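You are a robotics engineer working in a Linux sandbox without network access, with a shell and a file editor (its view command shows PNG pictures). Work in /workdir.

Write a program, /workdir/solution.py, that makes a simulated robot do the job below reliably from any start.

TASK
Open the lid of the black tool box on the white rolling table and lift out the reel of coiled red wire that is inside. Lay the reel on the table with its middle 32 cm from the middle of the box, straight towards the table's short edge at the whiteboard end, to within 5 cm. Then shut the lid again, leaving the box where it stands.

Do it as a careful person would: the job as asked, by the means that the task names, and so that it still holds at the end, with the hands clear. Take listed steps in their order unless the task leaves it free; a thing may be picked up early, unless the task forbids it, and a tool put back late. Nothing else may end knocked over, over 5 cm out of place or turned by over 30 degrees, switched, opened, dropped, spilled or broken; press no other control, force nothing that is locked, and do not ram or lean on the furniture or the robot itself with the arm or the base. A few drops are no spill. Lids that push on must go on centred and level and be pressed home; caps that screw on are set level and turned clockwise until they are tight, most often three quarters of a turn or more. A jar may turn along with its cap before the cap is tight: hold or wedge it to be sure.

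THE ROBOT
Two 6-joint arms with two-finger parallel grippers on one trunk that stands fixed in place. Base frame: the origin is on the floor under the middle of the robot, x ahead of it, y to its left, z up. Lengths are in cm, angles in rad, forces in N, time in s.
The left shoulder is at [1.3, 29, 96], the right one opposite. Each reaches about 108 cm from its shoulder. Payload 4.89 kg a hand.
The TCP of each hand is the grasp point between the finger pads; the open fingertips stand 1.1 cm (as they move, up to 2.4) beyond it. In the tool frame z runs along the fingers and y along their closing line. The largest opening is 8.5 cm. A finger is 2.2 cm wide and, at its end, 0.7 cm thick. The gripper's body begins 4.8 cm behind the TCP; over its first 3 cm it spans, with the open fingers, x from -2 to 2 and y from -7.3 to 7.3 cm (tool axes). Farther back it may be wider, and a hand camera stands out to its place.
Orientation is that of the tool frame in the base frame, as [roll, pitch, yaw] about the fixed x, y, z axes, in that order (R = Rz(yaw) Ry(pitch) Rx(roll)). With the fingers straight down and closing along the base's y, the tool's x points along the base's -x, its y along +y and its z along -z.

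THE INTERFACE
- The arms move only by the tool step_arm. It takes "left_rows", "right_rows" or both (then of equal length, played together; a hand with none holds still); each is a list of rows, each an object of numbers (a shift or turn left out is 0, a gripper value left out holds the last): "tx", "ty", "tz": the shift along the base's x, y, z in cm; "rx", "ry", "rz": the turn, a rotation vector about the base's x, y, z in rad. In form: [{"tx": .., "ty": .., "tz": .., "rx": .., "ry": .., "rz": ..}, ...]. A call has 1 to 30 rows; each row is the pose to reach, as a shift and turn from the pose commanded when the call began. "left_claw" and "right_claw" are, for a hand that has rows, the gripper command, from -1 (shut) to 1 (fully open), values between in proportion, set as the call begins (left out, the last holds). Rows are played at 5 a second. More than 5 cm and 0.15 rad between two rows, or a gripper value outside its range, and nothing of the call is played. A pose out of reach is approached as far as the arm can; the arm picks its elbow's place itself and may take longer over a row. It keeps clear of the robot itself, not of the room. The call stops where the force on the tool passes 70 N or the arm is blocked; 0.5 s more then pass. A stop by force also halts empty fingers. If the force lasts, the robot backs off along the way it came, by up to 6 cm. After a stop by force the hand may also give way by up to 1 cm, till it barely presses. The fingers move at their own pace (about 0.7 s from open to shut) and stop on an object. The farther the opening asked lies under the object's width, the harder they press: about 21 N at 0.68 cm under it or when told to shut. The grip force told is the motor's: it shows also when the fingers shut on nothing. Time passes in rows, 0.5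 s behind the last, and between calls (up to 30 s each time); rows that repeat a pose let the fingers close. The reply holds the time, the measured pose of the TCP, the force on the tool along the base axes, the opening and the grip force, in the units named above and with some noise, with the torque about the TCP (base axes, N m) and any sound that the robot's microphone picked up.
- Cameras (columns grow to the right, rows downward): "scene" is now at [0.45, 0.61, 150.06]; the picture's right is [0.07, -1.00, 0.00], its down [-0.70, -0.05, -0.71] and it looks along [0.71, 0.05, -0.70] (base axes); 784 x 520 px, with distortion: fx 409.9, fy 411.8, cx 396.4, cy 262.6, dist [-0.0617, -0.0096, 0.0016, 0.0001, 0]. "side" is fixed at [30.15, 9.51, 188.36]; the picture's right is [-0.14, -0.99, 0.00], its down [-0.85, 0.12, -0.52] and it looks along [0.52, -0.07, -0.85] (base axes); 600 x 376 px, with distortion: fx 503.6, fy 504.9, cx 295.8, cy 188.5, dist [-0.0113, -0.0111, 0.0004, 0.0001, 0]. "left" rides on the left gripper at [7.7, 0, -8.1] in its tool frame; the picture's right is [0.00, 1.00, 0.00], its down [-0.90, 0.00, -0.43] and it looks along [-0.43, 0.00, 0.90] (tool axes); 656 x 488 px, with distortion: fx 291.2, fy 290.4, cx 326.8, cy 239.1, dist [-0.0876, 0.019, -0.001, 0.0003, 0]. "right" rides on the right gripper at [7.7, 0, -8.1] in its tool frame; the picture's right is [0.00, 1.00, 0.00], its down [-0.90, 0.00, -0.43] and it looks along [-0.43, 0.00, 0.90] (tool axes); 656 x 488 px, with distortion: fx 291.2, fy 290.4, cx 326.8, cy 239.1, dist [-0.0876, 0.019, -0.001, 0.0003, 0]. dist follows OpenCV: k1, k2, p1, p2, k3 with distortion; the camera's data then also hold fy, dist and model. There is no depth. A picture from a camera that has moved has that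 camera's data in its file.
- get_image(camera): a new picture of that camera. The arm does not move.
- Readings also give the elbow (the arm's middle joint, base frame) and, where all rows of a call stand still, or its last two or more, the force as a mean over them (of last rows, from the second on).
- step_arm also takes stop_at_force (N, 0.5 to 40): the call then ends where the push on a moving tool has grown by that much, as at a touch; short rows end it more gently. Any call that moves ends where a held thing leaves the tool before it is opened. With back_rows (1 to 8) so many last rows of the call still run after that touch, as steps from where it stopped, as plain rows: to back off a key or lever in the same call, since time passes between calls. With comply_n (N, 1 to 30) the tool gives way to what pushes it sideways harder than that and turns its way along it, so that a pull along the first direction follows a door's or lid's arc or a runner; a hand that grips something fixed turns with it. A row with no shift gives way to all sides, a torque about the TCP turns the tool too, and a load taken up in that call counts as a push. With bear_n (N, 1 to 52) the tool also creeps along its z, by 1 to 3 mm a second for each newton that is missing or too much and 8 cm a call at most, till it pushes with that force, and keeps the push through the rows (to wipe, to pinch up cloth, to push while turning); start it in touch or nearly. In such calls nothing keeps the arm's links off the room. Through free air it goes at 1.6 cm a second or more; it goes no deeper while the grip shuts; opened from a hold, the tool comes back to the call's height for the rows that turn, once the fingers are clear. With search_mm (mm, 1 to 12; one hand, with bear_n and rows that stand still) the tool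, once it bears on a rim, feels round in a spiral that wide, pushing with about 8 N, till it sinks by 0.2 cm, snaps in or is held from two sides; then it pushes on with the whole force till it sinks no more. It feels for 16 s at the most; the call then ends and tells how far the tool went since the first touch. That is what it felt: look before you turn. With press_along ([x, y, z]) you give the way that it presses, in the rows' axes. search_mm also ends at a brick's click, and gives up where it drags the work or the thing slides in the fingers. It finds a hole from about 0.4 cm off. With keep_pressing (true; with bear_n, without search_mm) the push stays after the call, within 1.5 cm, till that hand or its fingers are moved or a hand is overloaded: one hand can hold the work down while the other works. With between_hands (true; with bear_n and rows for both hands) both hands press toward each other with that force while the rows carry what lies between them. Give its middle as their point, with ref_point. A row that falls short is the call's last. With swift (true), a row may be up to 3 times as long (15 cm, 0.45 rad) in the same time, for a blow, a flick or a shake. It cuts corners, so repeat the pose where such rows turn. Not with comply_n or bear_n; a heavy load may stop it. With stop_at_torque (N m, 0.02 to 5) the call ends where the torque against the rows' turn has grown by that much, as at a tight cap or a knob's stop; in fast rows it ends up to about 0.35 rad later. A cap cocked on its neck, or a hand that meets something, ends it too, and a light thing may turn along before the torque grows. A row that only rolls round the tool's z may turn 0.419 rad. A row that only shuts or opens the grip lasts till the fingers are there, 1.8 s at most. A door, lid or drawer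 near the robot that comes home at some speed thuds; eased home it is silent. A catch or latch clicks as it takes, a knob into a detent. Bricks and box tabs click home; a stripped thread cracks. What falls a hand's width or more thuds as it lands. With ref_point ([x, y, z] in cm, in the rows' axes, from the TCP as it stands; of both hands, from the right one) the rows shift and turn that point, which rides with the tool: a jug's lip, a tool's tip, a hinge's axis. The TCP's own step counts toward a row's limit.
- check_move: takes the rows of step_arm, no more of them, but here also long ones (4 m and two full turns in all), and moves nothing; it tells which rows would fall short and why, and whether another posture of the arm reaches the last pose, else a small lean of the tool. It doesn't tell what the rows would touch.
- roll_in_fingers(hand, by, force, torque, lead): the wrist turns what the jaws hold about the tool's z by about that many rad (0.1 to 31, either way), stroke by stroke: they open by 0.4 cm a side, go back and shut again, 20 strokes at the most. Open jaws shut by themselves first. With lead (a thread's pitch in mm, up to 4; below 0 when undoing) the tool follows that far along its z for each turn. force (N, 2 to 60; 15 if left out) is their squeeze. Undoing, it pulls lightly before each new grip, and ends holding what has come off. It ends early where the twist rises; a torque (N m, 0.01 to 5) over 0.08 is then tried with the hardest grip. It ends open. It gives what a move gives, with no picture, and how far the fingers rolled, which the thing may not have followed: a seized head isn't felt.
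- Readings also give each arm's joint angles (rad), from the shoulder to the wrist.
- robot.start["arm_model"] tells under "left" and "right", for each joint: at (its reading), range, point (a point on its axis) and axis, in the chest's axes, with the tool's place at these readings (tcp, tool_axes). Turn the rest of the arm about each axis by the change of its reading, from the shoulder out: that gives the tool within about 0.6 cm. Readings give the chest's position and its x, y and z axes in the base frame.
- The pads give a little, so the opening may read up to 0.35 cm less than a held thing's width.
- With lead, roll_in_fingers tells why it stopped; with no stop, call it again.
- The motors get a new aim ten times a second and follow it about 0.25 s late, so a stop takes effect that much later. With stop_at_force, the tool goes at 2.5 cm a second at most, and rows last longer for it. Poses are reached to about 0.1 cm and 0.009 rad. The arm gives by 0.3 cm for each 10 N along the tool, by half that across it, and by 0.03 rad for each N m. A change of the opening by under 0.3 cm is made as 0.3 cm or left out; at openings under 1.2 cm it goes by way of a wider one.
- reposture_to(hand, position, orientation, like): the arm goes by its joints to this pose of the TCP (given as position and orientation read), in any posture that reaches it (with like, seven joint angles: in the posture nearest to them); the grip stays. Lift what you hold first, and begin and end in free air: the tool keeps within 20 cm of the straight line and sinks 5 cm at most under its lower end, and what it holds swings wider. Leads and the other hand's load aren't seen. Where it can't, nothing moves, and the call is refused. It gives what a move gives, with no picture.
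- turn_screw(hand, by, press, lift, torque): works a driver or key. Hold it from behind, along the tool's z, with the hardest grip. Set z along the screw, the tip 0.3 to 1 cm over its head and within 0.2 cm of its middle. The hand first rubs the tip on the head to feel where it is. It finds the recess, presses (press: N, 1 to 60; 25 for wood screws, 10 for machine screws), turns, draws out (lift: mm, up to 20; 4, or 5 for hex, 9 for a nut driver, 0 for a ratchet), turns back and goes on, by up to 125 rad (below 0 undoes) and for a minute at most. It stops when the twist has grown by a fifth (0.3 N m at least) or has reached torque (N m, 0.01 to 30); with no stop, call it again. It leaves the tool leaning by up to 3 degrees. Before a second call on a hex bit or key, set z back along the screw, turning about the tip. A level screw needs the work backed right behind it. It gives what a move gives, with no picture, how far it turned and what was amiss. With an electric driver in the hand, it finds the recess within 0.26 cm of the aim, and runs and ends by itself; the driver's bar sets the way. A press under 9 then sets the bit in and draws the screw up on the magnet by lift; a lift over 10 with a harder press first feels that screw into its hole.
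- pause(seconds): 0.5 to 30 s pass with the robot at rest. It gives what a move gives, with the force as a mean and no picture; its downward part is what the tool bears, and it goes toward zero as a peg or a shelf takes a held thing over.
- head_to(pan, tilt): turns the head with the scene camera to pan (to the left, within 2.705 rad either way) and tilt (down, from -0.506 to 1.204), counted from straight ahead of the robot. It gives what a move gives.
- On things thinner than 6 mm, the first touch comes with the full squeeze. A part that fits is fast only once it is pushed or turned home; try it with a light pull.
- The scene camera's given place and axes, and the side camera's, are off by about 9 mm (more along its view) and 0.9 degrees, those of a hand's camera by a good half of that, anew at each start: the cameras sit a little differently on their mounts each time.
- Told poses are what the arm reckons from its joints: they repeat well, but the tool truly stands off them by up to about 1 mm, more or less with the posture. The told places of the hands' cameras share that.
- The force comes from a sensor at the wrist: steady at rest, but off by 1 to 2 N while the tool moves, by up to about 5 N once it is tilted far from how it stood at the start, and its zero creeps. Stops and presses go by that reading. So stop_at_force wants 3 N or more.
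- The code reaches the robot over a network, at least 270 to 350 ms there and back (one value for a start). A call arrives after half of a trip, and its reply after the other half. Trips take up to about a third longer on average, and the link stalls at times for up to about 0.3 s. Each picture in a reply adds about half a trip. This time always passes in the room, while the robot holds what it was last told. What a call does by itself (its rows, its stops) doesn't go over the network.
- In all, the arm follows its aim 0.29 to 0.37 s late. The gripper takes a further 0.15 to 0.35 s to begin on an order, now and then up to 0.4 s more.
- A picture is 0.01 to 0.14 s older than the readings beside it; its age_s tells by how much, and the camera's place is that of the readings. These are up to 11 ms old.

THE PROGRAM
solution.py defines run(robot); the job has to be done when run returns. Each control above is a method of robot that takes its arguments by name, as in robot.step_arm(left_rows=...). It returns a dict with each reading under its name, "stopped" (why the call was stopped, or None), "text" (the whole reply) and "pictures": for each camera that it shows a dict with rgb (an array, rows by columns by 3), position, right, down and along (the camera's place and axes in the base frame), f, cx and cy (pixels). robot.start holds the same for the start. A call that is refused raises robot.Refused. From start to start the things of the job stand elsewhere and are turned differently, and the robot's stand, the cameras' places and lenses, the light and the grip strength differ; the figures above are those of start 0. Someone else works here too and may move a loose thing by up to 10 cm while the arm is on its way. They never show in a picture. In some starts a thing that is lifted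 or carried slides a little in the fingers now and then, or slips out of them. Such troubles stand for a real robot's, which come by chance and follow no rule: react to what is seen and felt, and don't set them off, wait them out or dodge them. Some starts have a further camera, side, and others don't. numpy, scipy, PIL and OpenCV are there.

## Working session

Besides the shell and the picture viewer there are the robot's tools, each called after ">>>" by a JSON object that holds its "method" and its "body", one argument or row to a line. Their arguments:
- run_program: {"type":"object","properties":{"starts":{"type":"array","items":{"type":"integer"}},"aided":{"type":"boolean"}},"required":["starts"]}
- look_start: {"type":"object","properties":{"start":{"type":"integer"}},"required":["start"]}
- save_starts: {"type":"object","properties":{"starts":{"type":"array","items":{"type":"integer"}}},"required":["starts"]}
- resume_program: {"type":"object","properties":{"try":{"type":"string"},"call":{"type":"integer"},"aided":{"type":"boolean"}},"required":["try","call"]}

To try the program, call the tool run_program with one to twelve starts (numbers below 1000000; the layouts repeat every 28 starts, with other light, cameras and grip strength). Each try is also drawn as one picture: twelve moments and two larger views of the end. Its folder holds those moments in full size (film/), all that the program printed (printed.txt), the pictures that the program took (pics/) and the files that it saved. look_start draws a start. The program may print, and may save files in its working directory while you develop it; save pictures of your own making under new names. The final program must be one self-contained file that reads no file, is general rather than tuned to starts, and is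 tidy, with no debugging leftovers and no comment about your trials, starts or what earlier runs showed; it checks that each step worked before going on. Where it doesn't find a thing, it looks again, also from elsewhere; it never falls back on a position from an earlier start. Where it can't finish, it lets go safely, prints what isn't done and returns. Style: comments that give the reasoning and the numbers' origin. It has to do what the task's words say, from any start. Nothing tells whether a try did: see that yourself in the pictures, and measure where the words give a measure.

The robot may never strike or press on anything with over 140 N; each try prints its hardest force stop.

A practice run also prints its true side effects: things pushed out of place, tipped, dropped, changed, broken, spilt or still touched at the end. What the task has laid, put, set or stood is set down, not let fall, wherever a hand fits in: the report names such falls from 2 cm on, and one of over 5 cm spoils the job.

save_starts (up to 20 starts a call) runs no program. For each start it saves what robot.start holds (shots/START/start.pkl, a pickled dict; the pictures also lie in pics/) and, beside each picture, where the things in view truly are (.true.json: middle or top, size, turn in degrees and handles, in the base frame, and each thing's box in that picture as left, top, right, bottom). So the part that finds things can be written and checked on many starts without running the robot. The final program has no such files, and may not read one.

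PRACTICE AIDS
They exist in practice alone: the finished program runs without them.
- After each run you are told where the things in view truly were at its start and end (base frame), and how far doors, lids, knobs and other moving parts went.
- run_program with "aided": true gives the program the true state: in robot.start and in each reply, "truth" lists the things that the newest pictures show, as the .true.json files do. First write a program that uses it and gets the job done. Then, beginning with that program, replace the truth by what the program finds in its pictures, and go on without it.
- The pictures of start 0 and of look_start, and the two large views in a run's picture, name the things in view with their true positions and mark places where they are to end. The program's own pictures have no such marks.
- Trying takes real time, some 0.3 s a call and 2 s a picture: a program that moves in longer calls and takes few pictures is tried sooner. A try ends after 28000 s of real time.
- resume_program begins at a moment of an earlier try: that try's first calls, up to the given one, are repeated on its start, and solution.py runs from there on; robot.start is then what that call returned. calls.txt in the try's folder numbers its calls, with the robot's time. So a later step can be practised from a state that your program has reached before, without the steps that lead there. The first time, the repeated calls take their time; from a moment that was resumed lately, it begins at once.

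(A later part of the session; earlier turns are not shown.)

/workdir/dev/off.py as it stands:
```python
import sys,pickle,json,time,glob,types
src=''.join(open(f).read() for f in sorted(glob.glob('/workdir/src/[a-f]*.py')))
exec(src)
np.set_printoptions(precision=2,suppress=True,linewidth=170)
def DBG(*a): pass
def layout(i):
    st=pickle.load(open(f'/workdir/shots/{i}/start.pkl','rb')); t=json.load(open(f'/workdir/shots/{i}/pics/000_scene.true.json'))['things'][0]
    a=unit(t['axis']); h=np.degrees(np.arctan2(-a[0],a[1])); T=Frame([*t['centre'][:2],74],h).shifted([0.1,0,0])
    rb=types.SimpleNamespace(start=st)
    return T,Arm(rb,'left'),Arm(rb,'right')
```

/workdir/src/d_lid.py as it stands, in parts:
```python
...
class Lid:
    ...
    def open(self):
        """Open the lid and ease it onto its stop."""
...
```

>>> {"method": "run_program", "body": {
  "starts": [112,113,114,115,116,117,118,119,120,121,122,123],
  "aided": false
}}

```text
start 112: the program ran to its end; ended at 307 s after 121 calls; force stops 0; side effects: none; picture: runs/041_start112/film.png
truly, at the start (base frame, cm): tool box lid middle [86.5, 9.6, 90.7], turned to -0.0 degrees (shut 0.0, open 105.0); rolling table top top [114.5, 18.4, 74.0], turned -135.0 degrees
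truly, at the end (base frame, cm): tool box lid middle [86.6, 9.7, 90.7], turned to -0.0 degrees (shut 0.0, open 105.0); wire reel middle [64.1, -13.3, 75.4], turned -135.0 degrees; rolling table top top [114.6, 18.4, 74.0], turned -135.0 degrees
truly, parts that move: tool box lid turns from 0 (shut) to 105 (open) degrees: -0 at the start, -0 to 105 on the way, -0 at the end
The reel lies on its place and the lid is shut.

start 113: the program ran to its end; ended at 307 s after 120 calls; force stops 0; side effects: none; picture: runs/041_start113/film.png
truly, at the start (base frame, cm): tool box lid middle [84.9, 32.2, 90.7], turned to -0.0 degrees (shut 0.0, open 105.0); rolling table top top [98.5, 58.2, 74.0], turned -90.0 degrees
truly, at the end (base frame, cm): tool box lid middle [85.0, 32.2, 90.7], turned to -0.0 degrees (shut 0.0, open 105.0); wire reel middle [85.5, 0.2, 75.4], turned -90.0 degrees; rolling table top top [98.5, 58.2, 74.0], turned -90.0 degrees
truly, parts that move: tool box lid turns from 0 (shut) to 105 (open) degrees: -0 at the start, -0 to 105 on the way, -0 at the end
The reel lies on its place and the lid is shut.

start 114: the program ran to its end; ended at 316 s after 126 calls; force stops 0; side effects: none; picture: runs/041_start114/film.png
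truly, at the start (base frame, cm): tool box lid middle [88.5, 13.0, 90.7], turned to -0.0 degrees (shut 0.0, open 105.0); rolling table top top [102.1, 39.0, 74.0], turned -90.0 degrees
truly, at the end (base frame, cm): tool box lid middle [88.5, 13.2, 90.7], turned to -0.0 degrees (shut 0.0, open 105.0); wire reel middle [89.0, -19.2, 75.4], turned -89.0 degrees; rolling table top top [102.1, 39.0, 74.0], turned -90.0 degrees
truly, parts that move: tool box lid turns from 0 (shut) to 105 (open) degrees: -0 at the start, -0 to 105 on the way, -0 at the end
The reel lies on its place and the lid is shut.

start 115: the program ran to its end; ended at 305 s after 123 calls; force stops 0; side effects: none; picture: runs/041_start115/film.png
truly, at the start (base frame, cm): tool box lid middle [80.7, 8.4, 90.7], turned to -0.0 degrees (shut 0.0, open 105.0); rolling table top top [108.7, 17.2, 74.0], turned -135.0 degrees
truly, at the end (base frame, cm): tool box lid middle [80.8, 8.4, 90.7], turned to -0.0 degrees (shut 0.0, open 105.0); wire reel middle [57.5, -14.4, 75.4], turned -135.0 degrees; rolling table top top [108.7, 17.2, 74.0], turned -135.0 degrees
truly, parts that move: tool box lid turns from 0 (shut) to 105 (open) degrees: -0 at the start, -0 to 105 on the way, -0 at the end
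The reel lies on its place and the lid is shut.

start 116: the program ran to its end; ended at 296 s after 119 calls; force stops 0; side effects: none; picture: runs/041_start116/film.png
truly, at the start (base frame, cm): tool box lid middle [81.2, 7.9, 90.7], turned to -0.0 degrees (shut 0.0, open 105.0)
truly, at the end (base frame, cm): tool box lid middle [81.4, 7.9, 90.7], turned to -0.0 degrees (shut 0.0, open 105.0); wire reel middle [59.0, -14.7, 75.4], turned -135.0 degrees
truly, parts that move: tool box lid turns from 0 (shut) to 105 (open) degrees: -0 at the start, -0 to 105 on the way, -0 at the end
The reel lies on its place and the lid is shut.

start 117: the program ran to its end; ended at 307 s after 121 calls; force stops 0; side effects: none; picture: runs/041_start117/film.png
truly, at the start (base frame, cm): tool box lid middle [86.6, 9.6, 90.7], turned to -0.0 degrees (shut 0.0, open 105.0); rolling table top top [114.6, 18.3, 74.0], turned -135.0 degrees
truly, at the end (base frame, cm): tool box lid middle [86.7, 9.5, 90.7], turned to -0.0 degrees (shut 0.0, open 105.0); wire reel middle [64.7, -13.3, 75.4], turned -135.0 degrees; rolling table top top [114.6, 18.3, 74.0], turned -135.0 degrees
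truly, parts that move: tool box lid turns from 0 (shut) to 105 (open) degrees: -0 at the start, -0 to 105 on the way, -0 at the end
The reel lies on its place and the lid is shut.

start 118: the program ran to its end; ended at 333 s after 135 calls; force stops 0; side effects: none; picture: runs/041_start118/film.png
truly, at the start (base frame, cm): tool box lid middle [84.9, 23.4, 90.7], turned to -0.0 degrees (shut 0.0, open 105.0); rolling table top top [98.5, 49.4, 74.0], turned -90.0 degrees
truly, at the end (base frame, cm): tool box lid middle [85.1, 23.4, 90.7], turned to -0.0 degrees (shut 0.0, open 105.0); wire reel middle [85.0, -8.7, 75.4], turned -61.0 degrees; rolling table top top [98.5, 49.4, 74.0], turned -90.0 degrees
truly, parts that move: tool box lid turns from 0 (shut) to 105 (open) degrees: -0 at the start, -0 to 105 on the way, -0 at the end
Looking for the reel again, as the left hand ended 0.1 cm off its aim (stopped in row 7 (left hand): the held thing left the tool; the commanded pose is now the measured one).
The reel lies on its place and the lid is shut.

start 119: the program ran to its end; ended at 306 s after 120 calls; force stops 0; side effects: none; picture: runs/041_start119/film.png
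truly, at the start (base frame, cm): tool box lid middle [84.9, 28.1, 90.7], turned to -0.0 degrees (shut 0.0, open 105.0); rolling table top top [98.5, 54.1, 74.0], turned -90.0 degrees
truly, at the end (base frame, cm): tool box lid middle [84.9, 28.1, 90.7], turned to -0.0 degrees (shut 0.0, open 105.0); wire reel middle [85.0, -3.7, 75.4], turned -29.0 degrees; rolling table top top [98.5, 54.1, 74.0], turned -90.0 degrees
truly, parts that move: tool box lid turns from 0 (shut) to 105 (open) degrees: -0 at the start, -0 to 105 on the way, -0 at the end
The reel lies on its place and the lid is shut.

start 120: the program ran to its end; ended at 294 s after 120 calls; force stops 0; side effects: none; picture: runs/041_start120/film.png
truly, at the start (base frame, cm): tool box lid middle [85.2, 11.0, 90.7], turned to -0.0 degrees (shut 0.0, open 105.0)
truly, at the end (base frame, cm): tool box lid middle [85.3, 11.0, 90.7], turned to -0.0 degrees (shut 0.0, open 105.0); wire reel middle [62.6, -12.1, 75.4], turned -135.0 degrees
truly, parts that move: tool box lid turns from 0 (shut) to 105 (open) degrees: -0 at the start, -0 to 105 on the way, -0 at the end
The reel lies on its place and the lid is shut.

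start 121: the program ran to its end; ended at 349 s after 135 calls; force stops 0; side effects: none; picture: runs/041_start121/film.png
truly, at the start (base frame, cm): tool box lid middle [86.1, 13.0, 90.7], turned to -0.0 degrees (shut 0.0, open 105.0); rolling table top top [99.7, 39.0, 74.0], turned -90.0 degrees
truly, at the end (base frame, cm): tool box lid middle [86.1, 13.0, 90.7], turned to -0.0 degrees (shut 0.0, open 105.0); wire reel middle [86.6, -19.0, 75.4], turned -84.0 degrees; rolling table top top [99.7, 39.0, 74.0], turned -90.0 degrees
truly, parts that move: tool box lid turns from 0 (shut) to 105 (open) degrees: -0 at the start, -0 to 105 on the way, -0 at the end
Looking for the reel again, as the right hand ended 4.3 cm off its aim (stopped in row 5 (right hand): the held thing left the tool; the commanded pose is now the measured one).
The reel lies on its place and the lid is shut.

start 122: the program ran to its end; ended at 290 s after 120 calls; force stops 0; side effects: none; picture: runs/041_start122/film.png
truly, at the start (base frame, cm): tool box lid middle [84.9, -10.4, 90.7], turned to -0.0 degrees (shut 0.0, open 105.0); rolling table top top [98.5, 15.6, 74.0], turned -90.0 degrees
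truly, at the end (base frame, cm): tool box lid middle [85.0, -10.5, 90.7], turned to -0.0 degrees (shut 0.0, open 105.0); wire reel middle [85.7, -42.5, 75.4], turned -90.0 degrees; rolling table top top [98.5, 15.6, 74.0], turned -90.0 degrees
truly, parts that move: tool box lid turns from 0 (shut) to 105 (open) degrees: -0 at the start, -0 to 105 on the way, -0 at the end
The reel lies on its place and the lid is shut.

start 123: the program ran to its end; ended at 310 s after 120 calls; force stops 0; side effects: none; picture: runs/041_start123/film.png
truly, at the start (base frame, cm): tool box lid middle [84.9, 2.1, 90.7], turned to -0.0 degrees (shut 0.0, open 105.0); rolling table top top [98.5, 28.1, 74.0], turned -90.0 degrees
truly, at the end (base frame, cm): tool box lid middle [84.7, 2.1, 90.7], turned to -0.0 degrees (shut 0.0, open 105.0); wire reel middle [85.3, -30.1, 75.4], turned -89.0 degrees; rolling table top top [98.5, 28.1, 74.0], turned -90.0 degrees
truly, parts that move: tool box lid turns from 0 (shut) to 105 (open) degrees: -0 at the start, -0 to 105 on the way, -0 at the end
The reel lies on its place and the lid is shut.
```

```bash
cd /workdir && ls runs/041_start118 runs/041_start118/pics | head -60; cat runs/041_start118/calls.txt | sed -n 55,90p | cut -c1-220; ls dev
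```

```text
runs/041_start118:
calls.txt
film
film.png
pics
printed.txt
solution.py

runs/041_start118/pics:
000_left.json
000_left.png
000_right.json
000_right.png
000_scene.json
000_scene.png
000_side.json
000_side.png
003_left.json
003_left.png
008_right.json
008_right.png
012_scene.json
012_scene.png
017_left.json
017_left.png
083_left.json
083_left.png
088_left.json
088_left.png
101_left.json
101_left.png
106_right.json
106_right.png
119_right.json
119_right.png
124_left.json
124_left.png
167_left.json
167_left.png
55 120.1 s step_arm
56 124.5 s step_arm
57 129.9 s step_arm
58 133.5 s step_arm
59 135.2 s step_arm
60 136.6 s step_arm
61 140.7 s step_arm
62 142.3 s step_arm
63 142.6 s get_image
64 145.4 s step_arm
65 148.3 s step_arm
66 149.9 s step_arm
67 150.3 s get_image
68 152.2 s step_arm
69 159.4 s step_arm
70 162.1 s step_arm
71 168.6 s step_arm
72 170.8 s step_arm
73 172.3 s step_arm
74 175.5 s step_arm
75 177.9 s step_arm
76 179.4 s step_arm
77 179.7 s get_image
78 184.9 s step_arm
79 189.3 s step_arm
80 190.8 s step_arm
81 191.1 s get_image
82 193.1 s step_arm
83 200.3 s step_arm
84 203.0 s step_arm
85 206.3 s step_arm
86 208.6 s step_arm
87 210.1 s step_arm
88 215.4 s step_arm
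89 218.1 s step_arm
90 220.8 s step_arm
cam.py
dbg.py
e1.py
e10.py
e2.py
e3.py
e4.py
e5.py
e6.py
e7.py
e8.py
e9.py
final.sh
final_v1.py
kin.py
lib.py
m0.png
m12.png
m18.png
m24.png
m6.png
mk.sh
mont.py
off.py
pic.py
r1.py
r2.py
r3.py
r4.py
r5.py
r6.py
r7.py
r8.py
r9.py
reel.pkl
search.py
t1.py
t10.py
t11.py
t12.py
t2.py
t3.py
t4.py
t5.py
t6.py
t7.py
t8.py
t9.py
t_b3.py
t_brace.py
t_brace2.py
t_clear.py
t_clear2.py
t_coarse.py
t_lidpath.py
t_paths.py
t_plan.py
t_reach.py
t_table.py
v.png
```

View /workdir/runs/041_start118/film.png

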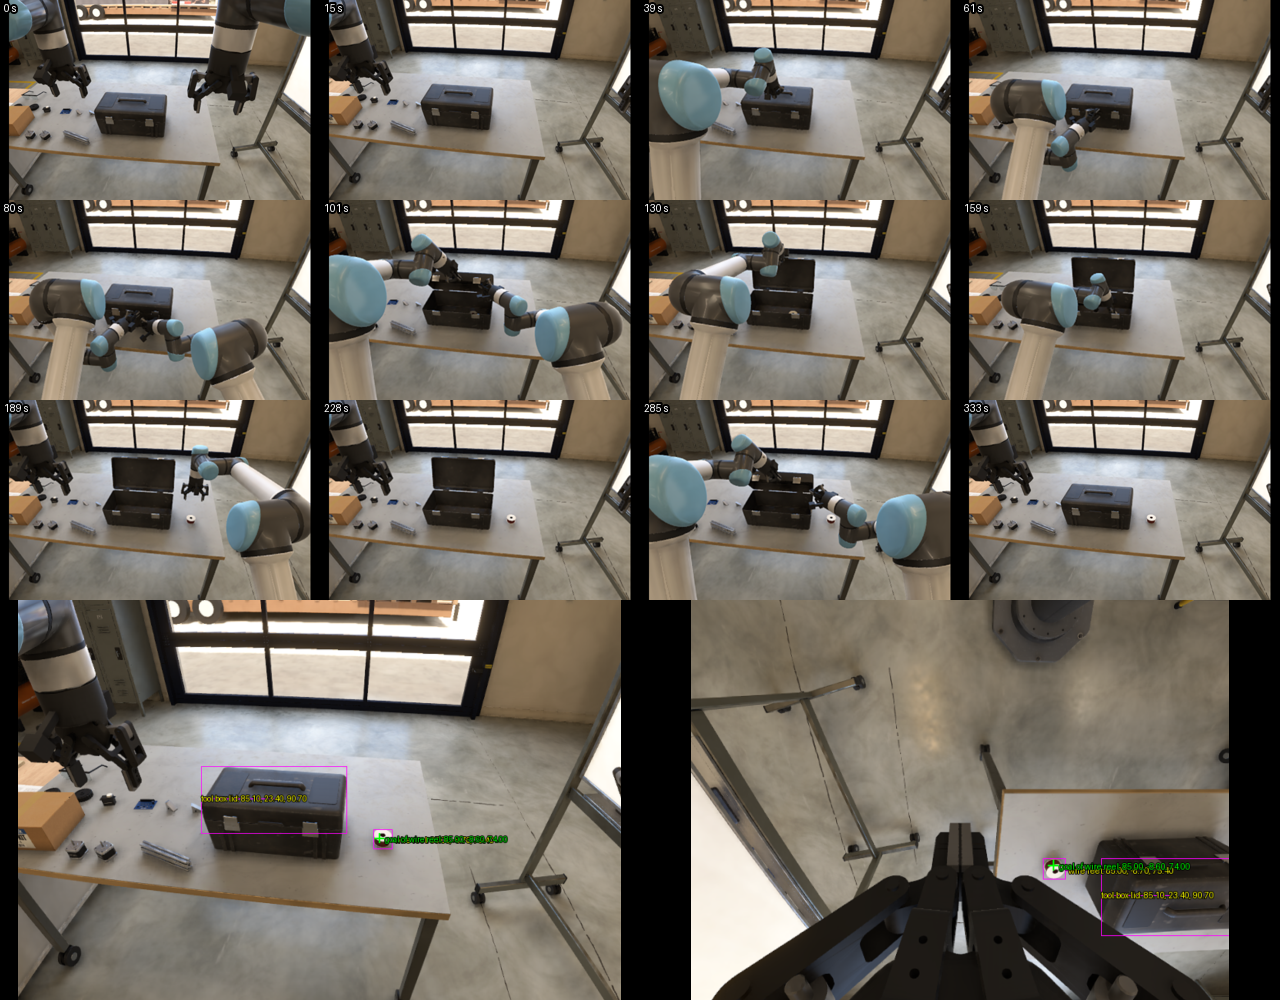

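View /workdir/runs/041_start121/film.png

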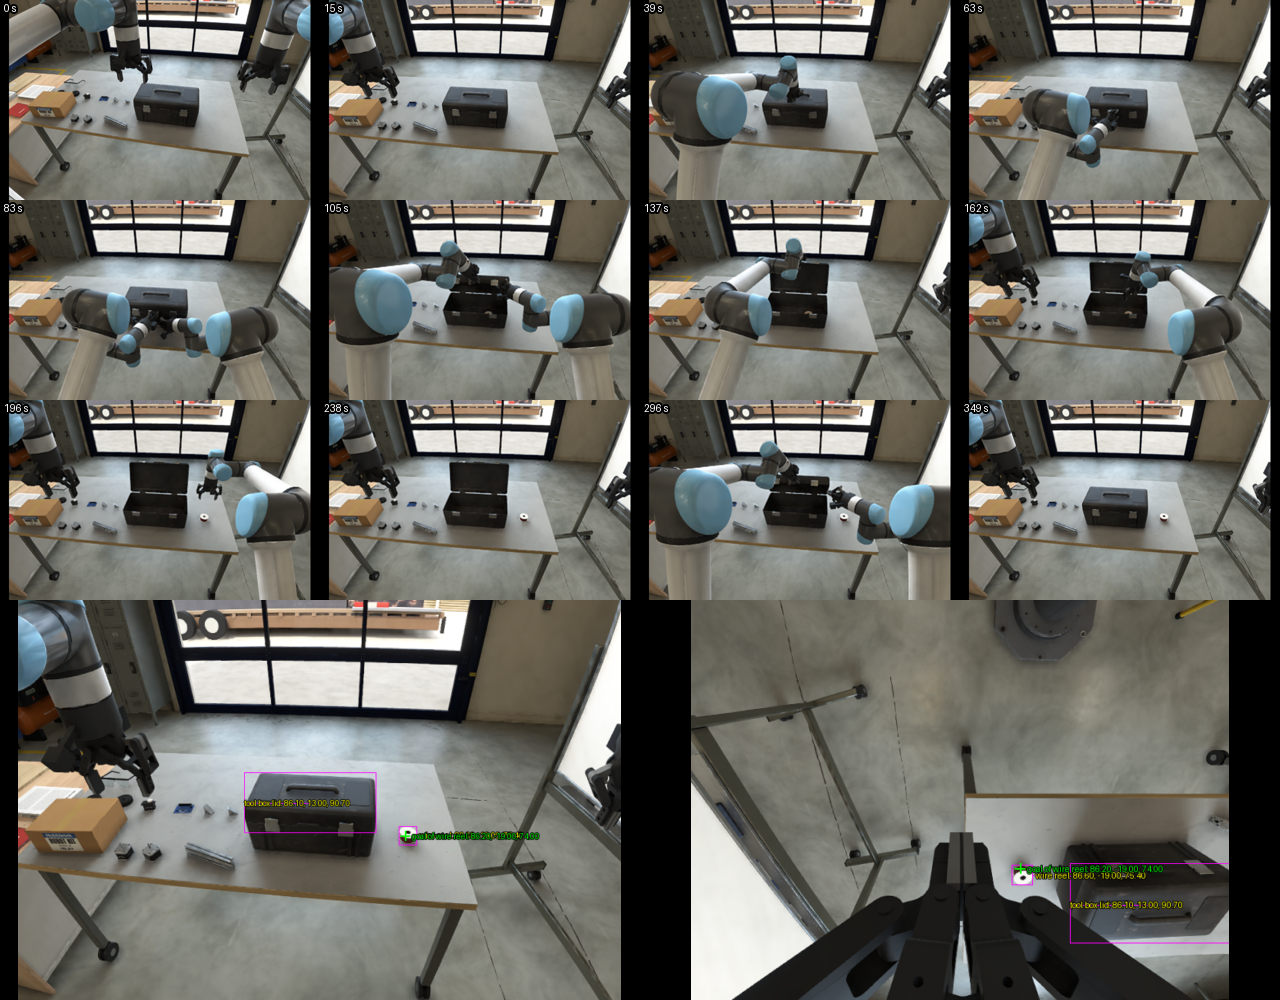

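```bash
cd /workdir && python3 - <<'EOF'
from PIL import Image
import glob
ims=[]
for r in ('041_start118','041_start121'):
    ps=sorted(p for p in glob.glob(f'runs/{r}/pics/*.png') if not p.split('/')[-1].startswith('000'))
    print([p.split('/')[-1] for p in ps])
    ims.append([Image.open(p).convert('RGB').resize((328,244)) for p in ps[5:9]])
m=Image.new('RGB',(328*4,244*2))
for j,row in enumerate(ims):
    for i,im in enumerate(row): m.paste(im,(328*i,244*j))
m.save('dev/slips_041.png')
EOF
```

```text
['003_left.png', '008_right.png', '012_scene.png', '017_left.png', '083_left.png', '088_left.png', '101_left.png', '106_right.png', '119_right.png', '124_left.png', '167_left.png']
['003_left.png', '008_right.png', '012_scene.png', '017_left.png', '081_left.png', '086_right.png', '099_right.png', '104_right.png', '119_right.png', '124_left.png', '167_left.png']
```

View /workdir/dev/slips_041.png

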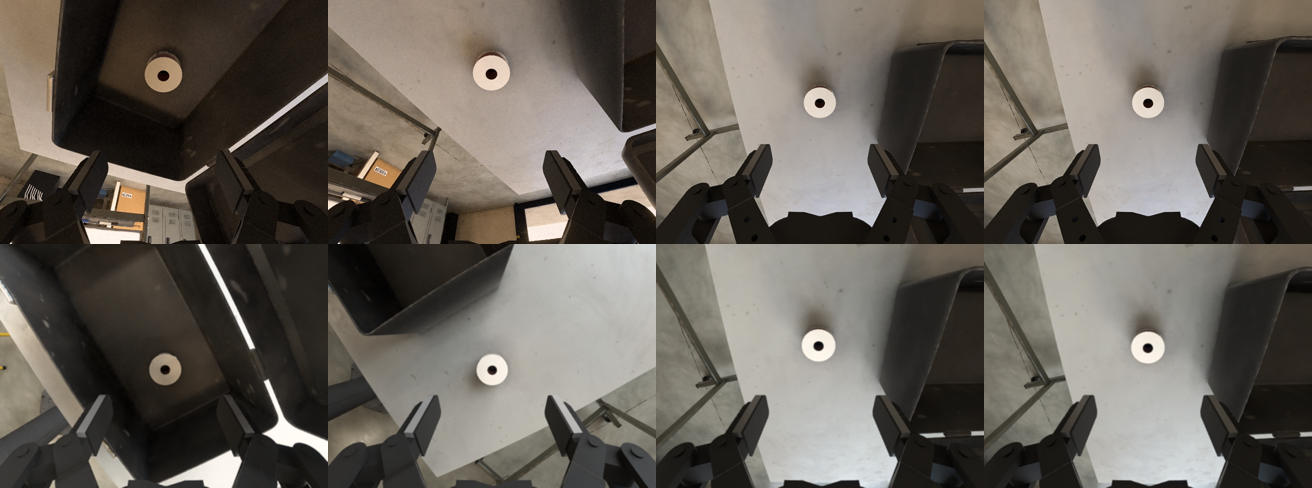

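>>> {"method": "run_program", "body": {
  "starts": [124,125,126,127,128,129,130,131,132,133,134,135],
  "aided": false
}}

```text
start 124: the program ran to its end; ended at 332 s after 136 calls; force stops 0; side effects: none; picture: runs/042_start124/film.png
truly, at the start (base frame, cm): tool box lid middle [84.9, -6.0, 90.7], turned to -0.0 degrees (shut 0.0, open 105.0); rolling table top top [98.5, 20.0, 74.0], turned -90.0 degrees
truly, at the end (base frame, cm): tool box lid middle [84.8, -6.1, 90.7], turned to -0.0 degrees (shut 0.0, open 105.0); wire reel middle [84.7, -38.1, 75.4], turned -88.0 degrees; rolling table top top [98.5, 20.0, 74.0], turned -90.0 degrees
truly, parts that move: tool box lid turns from 0 (shut) to 105 (open) degrees: -0 at the start, -0 to 105 on the way, -0 at the end
Looking for the reel again, as the right hand ended 0.8 cm off its aim (stopped in row 7 (right hand): the held thing left the tool; the commanded pose is now the measured one).
The reel lies on its place and the lid is shut.

start 125: the program ran to its end; ended at 309 s after 120 calls; force stops 0; side effects: none; picture: runs/042_start125/film.png
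truly, at the start (base frame, cm): tool box lid middle [85.4, 13.0, 90.7], turned to -0.0 degrees (shut 0.0, open 105.0); rolling table top top [99.0, 39.0, 74.0], turned -90.0 degrees
truly, at the end (base frame, cm): tool box lid middle [85.5, 13.0, 90.7], turned to -0.0 degrees (shut 0.0, open 105.0); wire reel middle [85.8, -18.8, 75.4], turned -90.0 degrees; rolling table top top [99.0, 39.0, 74.0], turned -90.0 degrees
truly, parts that move: tool box lid turns from 0 (shut) to 105 (open) degrees: -0 at the start, -0 to 105 on the way, -0 at the end
The reel lies on its place and the lid is shut.

start 126: the program ran to its end; ended at 297 s after 122 calls; force stops 0; side effects: none; picture: runs/042_start126/film.png
truly, at the start (base frame, cm): tool box lid middle [84.9, -6.1, 90.7], turned to -0.0 degrees (shut 0.0, open 105.0); rolling table top top [98.5, 19.9, 74.0], turned -90.0 degrees
truly, at the end (base frame, cm): tool box lid middle [84.9, -6.2, 90.7], turned to -0.0 degrees (shut 0.0, open 105.0); wire reel middle [85.5, -38.6, 75.4], turned -90.0 degrees; rolling table top top [98.5, 19.9, 74.0], turned -90.0 degrees
truly, parts that move: tool box lid turns from 0 (shut) to 105 (open) degrees: -0 at the start, -0 to 105 on the way, -0 at the end
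The reel lies on its place and the lid is shut.

start 127: the program ran to its end; ended at 303 s after 119 calls; force stops 0; side effects: none; picture: runs/042_start127/film.png
truly, at the start (base frame, cm): tool box lid middle [89.9, 33.6, 90.7], turned to -0.0 degrees (shut 0.0, open 105.0)
truly, at the end (base frame, cm): tool box lid middle [89.7, 33.6, 90.7], turned to -0.0 degrees (shut 0.0, open 105.0); wire reel middle [89.5, 1.5, 75.4], turned -60.0 degrees
truly, parts that move: tool box lid turns from 0 (shut) to 105 (open) degrees: -0 at the start, -0 to 105 on the way, -0 at the end
The reel lies on its place and the lid is shut.

start 128: the program ran to its end; ended at 310 s after 120 calls; force stops 0; side effects: none; picture: runs/042_start128/film.png
truly, at the start (base frame, cm): tool box lid middle [84.4, 13.0, 90.7], turned to -0.0 degrees (shut 0.0, open 105.0); rolling table top top [98.0, 39.0, 74.0], turned -90.0 degrees
truly, at the end (base frame, cm): tool box lid middle [84.4, 13.0, 90.7], turned to -0.0 degrees (shut 0.0, open 105.0); wire reel middle [83.7, -19.2, 75.4], turned -90.0 degrees; rolling table top top [98.0, 39.0, 74.0], turned -90.0 degrees
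truly, parts that move: tool box lid turns from 0 (shut) to 105 (open) degrees: -0 at the start, -0 to 105 on the way, -0 at the end
The reel lies on its place and the lid is shut.

start 129: the program ran to its end; ended at 300 s after 118 calls; force stops 0; side effects: none; picture: runs/042_start129/film.png
truly, at the start (base frame, cm): tool box lid middle [84.9, 25.4, 90.7], turned to -0.0 degrees (shut 0.0, open 105.0); rolling table top top [98.5, 51.4, 74.0], turned -90.0 degrees
truly, at the end (base frame, cm): tool box lid middle [84.7, 25.3, 90.7], turned to -0.0 degrees (shut 0.0, open 105.0); wire reel middle [84.9, -6.4, 75.4], turned -60.0 degrees; rolling table top top [98.5, 51.4, 74.0], turned -90.0 degrees
truly, parts that move: tool box lid turns from 0 (shut) to 105 (open) degrees: -0 at the start, -0 to 105 on the way, -0 at the end
The reel lies on its place and the lid is shut.

start 130: the program ran to its end; ended at 355 s after 146 calls; force stops 0; side effects: none; picture: runs/042_start130/film.png
truly, at the start (base frame, cm): tool box lid middle [81.6, 18.0, 90.7], turned to -0.0 degrees (shut 0.0, open 105.0); rolling table top top [95.2, 44.0, 74.0], turned -90.0 degrees
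truly, at the end (base frame, cm): tool box lid middle [81.7, 18.0, 90.7], turned to -0.0 degrees (shut 0.0, open 105.0); wire reel middle [83.0, -14.5, 75.4], turned -87.0 degrees; rolling table top top [95.2, 44.0, 74.0], turned -90.0 degrees
truly, parts that move: tool box lid turns from 0 (shut) to 105 (open) degrees: -0 at the start, -0 to 105 on the way, -0 at the end
Looking for the reel again, as the right hand ended 25.3 cm off its aim (stopped in row 7 (right hand): the held thing left the tool; the commanded pose is now the measured one).
Looking for the reel again, as the right hand ended 24.5 cm off its aim (stopped in row 10 (right hand): the held thing left the tool; the commanded pose is now the measured one).
The reel lies on its place and the lid is shut.

start 131: the program ran to its end; ended at 305 s after 122 calls; force stops 0; side effects: none; picture: runs/042_start131/film.png
truly, at the start (base frame, cm): tool box lid middle [84.9, 15.8, 90.7], turned to -0.0 degrees (shut 0.0, open 105.0); rolling table top top [98.5, 41.8, 74.0], turned -90.0 degrees
truly, at the end (base frame, cm): tool box lid middle [85.0, 15.7, 90.7], turned to -0.0 degrees (shut 0.0, open 105.0); wire reel middle [85.1, -16.1, 75.4], turned -89.0 degrees; rolling table top top [98.5, 41.8, 74.0], turned -90.0 degrees
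truly, parts that move: tool box lid turns from 0 (shut) to 105 (open) degrees: -0 at the start, -0 to 105 on the way, -0 at the end
The reel lies on its place and the lid is shut.

start 132: the program ran to its end; ended at 301 s after 119 calls; force stops 0; side effects: none; picture: runs/042_start132/film.png
truly, at the start (base frame, cm): tool box lid middle [82.2, 18.0, 90.7], turned to -0.0 degrees (shut 0.0, open 105.0); rolling table top top [95.8, 44.0, 74.0], turned -90.0 degrees
truly, at the end (base frame, cm): tool box lid middle [82.3, 18.1, 90.7], turned to -0.0 degrees (shut 0.0, open 105.0); wire reel middle [82.4, -14.3, 75.4], turned -89.0 degrees; rolling table top top [95.8, 44.0, 74.0], turned -90.0 degrees
truly, parts that move: tool box lid turns from 0 (shut) to 105 (open) degrees: -0 at the start, -0 to 105 on the way, -0 at the end
The reel lies on its place and the lid is shut.

start 133: the program ran to its end; ended at 560 s after 292 calls; force stops 0; side effects: wire reel was let fall 3 cm into its place; picture: runs/042_start133/film.png
truly, at the start (base frame, cm): tool box lid middle [84.9, -1.0, 90.7], turned to -0.0 degrees (shut 0.0, open 105.0); rolling table top top [98.5, 25.0, 74.0], turned -90.0 degrees
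truly, at the end (base frame, cm): tool box lid middle [102.6, -1.1, 95.7], turned to 105.0 degrees (shut 0.0, open 105.0); wire reel middle [85.0, -20.8, 87.7], turned -89.0 degrees; rolling table top top [98.5, 25.0, 74.0], turned -90.0 degrees
truly, parts that move: tool box lid turns from 0 (shut) to 105 (open) degrees: -0 at the start, -0 to 105 on the way, 105 at the end
Looking for the reel again, as the right hand ended 8.3 cm off its aim (stopped in row 22 (right hand): the held thing left the tool; the commanded pose is now the measured one).
Stopped, as the reel would not stay on its place. Not done: lay the reel on the table; shut the lid; see that the reel is still on its place

start 134: the program ran to its end; ended at 303 s after 120 calls; force stops 0; side effects: none; picture: runs/042_start134/film.png
truly, at the start (base frame, cm): tool box lid middle [84.9, 18.4, 90.7], turned to -0.0 degrees (shut 0.0, open 105.0); rolling table top top [98.5, 44.4, 74.0], turned -90.0 degrees
truly, at the end (base frame, cm): tool box lid middle [84.9, 18.5, 90.7], turned to -0.0 degrees (shut 0.0, open 105.0); wire reel middle [85.1, -13.4, 75.4], turned -29.0 degrees
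truly, parts that move: tool box lid turns from 0 (shut) to 105 (open) degrees: -0 at the start, -0 to 105 on the way, -0 at the end
The reel lies on its place and the lid is shut.

start 135: the program ran to its end; ended at 299 s after 120 calls; force stops 0; side effects: none; picture: runs/042_start135/film.png
truly, at the start (base frame, cm): tool box lid middle [81.5, 18.0, 90.7], turned to -0.0 degrees (shut 0.0, open 105.0)
truly, at the end (base frame, cm): tool box lid middle [81.7, 18.0, 90.7], turned to -0.0 degrees (shut 0.0, open 105.0); wire reel middle [81.5, -14.0, 75.4], turned -89.0 degrees
truly, parts that move: tool box lid turns from 0 (shut) to 105 (open) degrees: -0 at the start, -0 to 105 on the way, -0 at the end
The reel lies on its place and the lid is shut.
```

View /workdir/runs/042_start133/film.png

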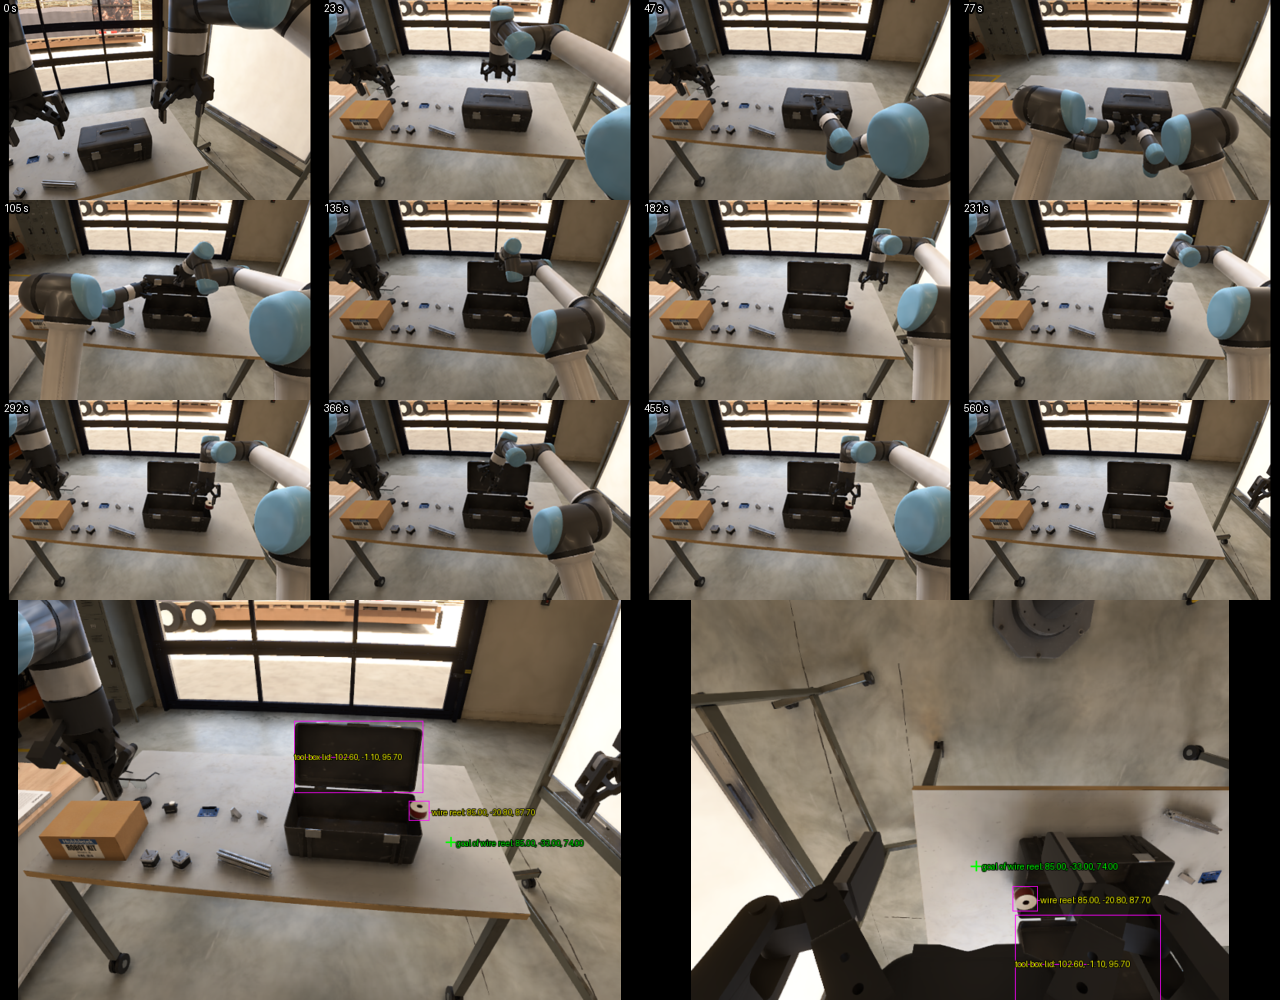

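```bash
cd /workdir && ls runs/042_start133/pics | grep png | tr '\n' ' '; sed -n 60,110p runs/042_start133/calls.txt | tr '\n' ';'; cat dev/mk.sh; cat dev/dbg.py; cat dev/lib.py | head -60
```

```text
000_left.png 000_right.png 000_scene.png 000_side.png 003_left.png 008_right.png 012_scene.png 017_right.png 081_right.png 086_right.png 097_right.png 102_right.png 106_right.png 111_right.png 116_right.png 120_right.png 125_right.png 129_right.png 134_right.png 138_right.png 143_right.png 147_right.png 152_right.png 156_right.png 161_right.png 165_right.png 169_right.png 174_right.png 178_right.png 183_right.png 187_right.png 191_right.png 196_right.png 200_right.png 205_right.png 209_right.png 213_right.png 218_right.png 222_right.png 226_right.png 231_right.png 235_right.png 239_right.png 244_right.png 248_right.png 252_right.png 257_right.png 261_right.png 265_right.png 269_right.png 274_right.png 278_right.png 282_right.png 286_right.png 291_right.png 295_right.png 299_right.png 304_right.png 308_right.png 312_right.png 316_right.png 320_right.png 325_right.png 329_right.png 333_right.png 60 144.2 s step_arm;61 144.6 s get_image;62 146.9 s step_arm;63 149.9 s step_arm;64 151.5 s step_arm;65 151.9 s get_image;66 154.1 s step_arm;67 161.3 s step_arm;68 164.1 s step_arm;69 169.2 s step_arm;70 170.8 s step_arm;71 173.8 s step_arm;72 175.0 s step_arm;73 176.6 s step_arm;74 177.0 s get_image;75 178.7 s step_arm;76 181.9 s step_arm;77 183.5 s step_arm;78 183.9 s get_image;79 185.7 s step_arm;80 188.7 s step_arm;81 190.3 s step_arm;82 190.7 s get_image;83 192.4 s step_arm;84 194.6 s step_arm;85 196.2 s step_arm;86 196.6 s get_image;87 198.3 s step_arm;88 201.3 s step_arm;89 202.9 s step_arm;90 203.3 s get_image;91 206.4 s step_arm;92 209.8 s step_arm;93 211.4 s step_arm;94 211.8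 s get_image;95 213.5 s step_arm;96 216.7 s step_arm;97 218.3 s step_arm;98 218.7 s get_image;99 221.1 s step_arm;100 224.3 s step_arm;101 225.8 s step_arm;102 226.2 s get_image;103 228.0 s step_arm;104 231.0 s step_arm;105 232.6 s step_arm;106 233.0 s get_image;107 234.8 s step_arm;108 237.7 s step_arm;109 239.3 s step_arm;110 239.6 s get_image;#!/bin/bash
cd /workdir; cat src/[a-f]*.py dev/dbg.py $1 > solution.py; python3 -m py_compile solution.py

np.set_printoptions(precision=2, suppress=True, linewidth=160)
_R={}
def _tr(rep,name):
    for t in rep.get('truth',[]) or []:
        if t['name']==name: return t
QUIET={'before','away','changed','regrip','felt','pads','table','search','carried','gripped','popped','propped','locate','survey'}
def DBG(label,lid=None,*more):
    if label in QUIET: return
    robot=_R['robot']; s=''
    if lid is not None:
        h=lid.hand; s=f" w {h.opening} F {lid.box.axes.T@(h.force-getattr(lid,'idle',0))}"
        if 'truth' in robot.start and _R.get('pics',True):
            t=_tr(robot.get_image(camera='side' if 'side' in robot.start['pictures'] else 'scene'),'tool box lid')
            if t:
                a=t['axis']; s+=f" angle {t['now']} hinge-est {lid.box.to_local(t['pivot'])-HINGE} dyaw {np.degrees(np.arctan2(-a[0],a[1]))-lid.box.heading:.1f}"
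    print(label+s,*[round(float(m),2) if isinstance(m,(float,np.floating)) else m for m in more])
def _wrap(robot):
    _R['robot']=robot
    f=robot.step_arm
    known=set(robot.start.keys())
    def g(**k):
        r=f(**k)
        for l in r['text'].split('\n'):
            key=l.split(':')[0]
            if key not in known and 'joints allow' not in key and not l.startswith('stopped'): 
                if 'mean' not in l and 'so far' not in l: print('   >>',r['time_s'],l[:150])
        return r
    try: robot.step_arm=g
    except Exception as e: print(e)
import numpy as np, cv2, pickle
from scipy.spatial.transform import Rotation as Rot
np.set_printoptions(precision=2, suppress=True, linewidth=160)
UP=np.array([0,0,1.])
def unit(v):
    v=np.asarray(v,float); return v/np.linalg.norm(v)
def frame(z,y):
    z=unit(z); y=np.asarray(y,float); y=unit(y-z*(y@z)); return np.column_stack([np.cross(y,z),y,z])
def rot(axis,a): return Rot.from_rotvec(unit(axis)*a).as_matrix()
class Hand:
    def __init__(s,robot,name):
        s.r=robot; s.n=name; st=robot.start
        s.p=np.array(st[name+'_position'],float); s.R=Rot.from_euler('xyz',st[name+'_orientation']).as_matrix(); s.last=st
    def sync(s,rep):
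        s.p=np.array(rep[s.n+'_position'],float); s.R=Rot.from_euler('xyz',rep[s.n+'_orientation']).as_matrix()
    def path(s,poses,step=4.0,turn=0.12,claw=None,quiet=False,**kw):
        pts=[];p,R=s.p,s.R
        for q,Q in poses:
            q=np.asarray(q,float); Q=R if Q is None else Q
            w=Rot.from_matrix(Q@R.T).as_rotvec()
            n=max(1,int(np.ceil(max(np.linalg.norm(q-p)/step,np.linalg.norm(w)/turn))))
            for i in range(1,n+1): pts.append((p+(q-p)*i/n,Rot.from_rotvec(w*i/n).as_matrix()@R))
            p,R=q,Q
        while pts:
            ch,pts=pts[:30],pts[30:]
            rows=[dict(zip(('tx','ty','tz','rx','ry','rz'),map(float,[*(q-s.p),*Rot.from_matrix(Q@s.R.T).as_rotvec()]))) for q,Q in ch]
            a={s.n+'_rows':rows,**kw}
            if claw is not None: a[s.n+'_claw']=claw
            rep=s.r.step_arm(**a); s.last=rep
            s.p,s.R=ch[-1]
            err=np.array(rep[s.n+'_position'])-s.p
            if not quiet: print(s.n,'t',rep['time_s'],'pos',rep[s.n+'_position'],'err',err,'F',rep[s.n+'_force'],'T',rep[s.n+'_ft_torque'],'w',rep[s.n+'_grip_width'],rep[s.n+'_gripper_force'],'stop',rep['stopped'],list(rep.get('pictures',{}).keys()))
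            if rep['stopped']:
                s.sync(rep); break
        return rep
    def go(s,p,R=None,**kw): return s.path([(p,R)],**kw)
    def grip(s,c,n=4): return s.path([(s.p,s.R)]*n,claw=c)
def truth(rep,name):
    for t in rep['truth']:
        if name in t['name']: return t
def boxframe(robot):
    t=truth(robot.start,'lid'); c=np.array(t['centre']); a=unit(t['axis']); b=np.cross(a,UP)
    c[2]=0
    return c,b,a   # centre, backwards, leftwards
def both(L,Rh,dl,dr,n=1,hold=3,**kw):
    def rows(d): return [dict(zip(('tx','ty','tz'),map(float,d*min(1,(i+1)/n)))) for i in range(n+hold)]
    rep=L.r.step_arm(left_rows=rows(np.asarray(dl,float)),right_rows=rows(np.asarray(dr,float)),**kw)
    L.p=L.p+dl; Rh.p=Rh.p+dr
    if rep['stopped']: print('STOP',rep['stopped']); L.sync(rep); Rh.sync(rep)
    return rep
```

```bash
cd /workdir && for f in dev/r7.py dev/r8.py dev/r9.py; do echo "== $f"; cat $f; done; cat dev/pic.py | head -40; cat runs/042_start133/pics/097_right.json | head -40
```

```text
== dev/r7.py

def run(robot):
    _wrap(robot)
    job=Job(robot)
    def truth(name):
        for cam in ('side','scene','left','right'):
            if cam=='side' and 'side' not in SIDE: continue
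            t=_tr(robot.get_image(camera=cam),name)
            if t: return t
    global SIDE
    SIDE=['side']
    t=truth('tool box lid'); a=t['axis']; h=np.degrees(np.arctan2(-a[0],a[1]))
    job.box=box=Frame([*t['pivot'][:2],74],h).shifted([-10.6,0,0]); job.is_open=True; job.table_heading=h
    reel=box.to_base([0,-8,0])
    for off in OFFS:
        end=box.to_base([0,off,0])
        plan=plan_carry(job.arms,job.foot(reel),box.to_base(GOAL),box,105)
        print('plan',plan and (plan[0].name,plan[1],plan[2]-h))
        if plan is None: break
        arm,lean,h0,h1=plan; job.make_room(arm)
        pick=reel_pose(job.foot(reel),h0,lean); place=reel_pose(end,h0,lean)
        arm.travel(raised(pick,CARRY_RISE),opening=8.5); arm.move([raised(pick,5)]); arm.move([pick],step=.6,stop_at_force=6.0); print('grip',arm.jaws(0))
        arm.move([raised(pick,1),raised(pick,CARRY_RISE),raised(place,CARRY_RISE)],step=2.5)
        arm.jaws(8.5); robot.pause(seconds=3)
        t=_tr(robot.get_image(camera=arm.name),'wire reel') or truth('wire reel')
        print('DROP',off,t and (box.to_local(t['centre']),t['yaw'],t.get('tilt')))
        if not t: break
        reel=np.array([*t['centre'][:2],74])
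        if t['centre'][2]>76.2: break
import os,random
random.seed(os.urandom(4)); OFFS=[round(random.uniform(-22.6,-16.6),1) for _ in range(6)]
== dev/r8.py

def resumed(robot):
    _wrap(robot)
    job=Job(robot)
    for cam in ('scene','left','right'):
        t=_tr(robot.get_image(camera=cam),'tool box lid')
        if t: break
    a=t['axis']; h=np.degrees(np.arctan2(-a[0],a[1]))
    job.box=Frame([*t['pivot'][:2],74],h).shifted([-10.6,0,0]); job.is_open=True; job.latched=False; job.table_heading=h
    return job
def run(robot):
    job=resumed(robot)
    for v in job.hand_views(REEL_LOOKS[:2]+[((-6,-26,32),(-4,-24,0))],job.nearest(GOAL/2)): print(find_reel(v,job.box))
== dev/r9.py

def resumed(robot):
    _wrap(robot)
    job=Job(robot)
    for cam in ('scene','left','right'):
        t=_tr(robot.get_image(camera=cam),'tool box lid')
        if t: break
    a=t['axis']; h=np.degrees(np.arctan2(-a[0],a[1]))
    job.box=Frame([*t['pivot'][:2],74],h).shifted([-10.6,0,0]); job.is_open=True; job.latched=False; job.table_heading=h
    return job
def run(robot):
    job=resumed(robot)
    arm=min(job.arms,key=lambda a:np.linalg.norm(a.pose[0]-job.box.origin))
    job.view=arm.look()
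    job.lay_reel()
exec(open('/workdir/dev/off.py').read())
from PIL import Image
def load(path):
    d=json.load(open(path[:-4]+'.json')); d['rgb']=np.array(Image.open(path).convert('RGB')); v=View(d); v.raw=d
    return v
def hand_mask(v,op=8.5):
    # tool pose from the camera's
    M=np.array([[0,1,0],[-.9,0,-.43],[-.43,0,.9]]); M=Rotation.from_matrix(M).as_matrix()
    axes=v.axes.T@M; place=v.place-axes@[7.7,0,-8.1]; h=hand_spheres(op)[:12]
    v.hide(np.c_[place+h[:,:3]@axes.T,h[:,3]]); return v
def draw(v,items,scale=1.5,gain=1.0):
    im=np.clip(255*(v.rgb/255)**0.6*gain,0,255).astype(np.uint8).copy(); im[v.hidden>0]=im[v.hidden>0]//2+np.array([0,0,60],np.uint8)
    im=cv2.resize(im,None,fx=scale,fy=scale)
    for box,shape,col in items:
        for p in outline(v,box,shape,1.0)[1]: cv2.circle(im,tuple(int(round(x)) for x in (p+.5)*scale-.5),1,col,-1)
    return im
def tool_view(v):
    M=np.array([[0,1,0],[-.9,0,-.43],[-.43,0,.9]]); M=Rotation.from_matrix(M).as_matrix()
    t=copy.copy(v); t.axes=M; t.place=np.array([7.7,0,-8.1]); t.hidden=v.hidden*0
    return t
import copy
MC=tool_axes(0,0)*0; _a=np.radians(25.5); MC=np.array([[0,1,0],[-np.cos(_a),0,-np.sin(_a)],[-np.sin(_a),0,np.cos(_a)]]); CP=np.array([7.7,0,-8.14])
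def tool_view(v):
    t=copy.copy(v); t.axes=MC; t.place=CP; t.hidden=v.hidden*0
    return t
def correct(v,pads,roll=True):
    R=v.axes.T@MC; tcp=v.place-R@CP; t=copy.copy(v); t.hidden=v.hidden*0
    if roll: t.place=tcp+R@pads.to_local(CP); t.axes=MC@pads.axes@R.T
    else: t.place=tcp+R@(CP-pads.origin)
    h=hand_spheres(8.5)[:12]; t.hide(np.c_[tcp+h[:,:3]@R.T,h[:,3]])
    return t
def pads_of(fn):
    return best_fit(tool_view(load(fn)),[Frame(s,0) for s in itertools.product(np.arange(-1.5, 1.6, 0.5), repeat=3)],PADS,'xyz')[1]
{"position": [81.24, -31.67, 100.44], "right": [-0.8652, 0.5014, -0.0012], "down": [0.4504, 0.778, 0.438], "along": [0.2205, 0.3784, -0.899], "f": 291.2, "cx": 326.8, "cy": 239.1, "fy": 290.4, "dist": [-0.0876, 0.019, -0.001, 0.0003, 0], "model": "radial", "age_s": 0.096}
```

```bash
cd /workdir && python3 - <<'EOF'
from PIL import Image
import glob
ps=sorted(p for p in glob.glob('runs/042_start133/pics/*.png') if int(p.split('/')[-1][:3])>=86)[:16]
m=Image.new('RGB',(328*4,244*4))
for i,p in enumerate(ps): m.paste(Image.open(p).convert('RGB').resize((328,244)),(328*(i%4),244*(i//4)))
m.save('dev/rim_133.png')
EOF
```

```text
(no output)
```

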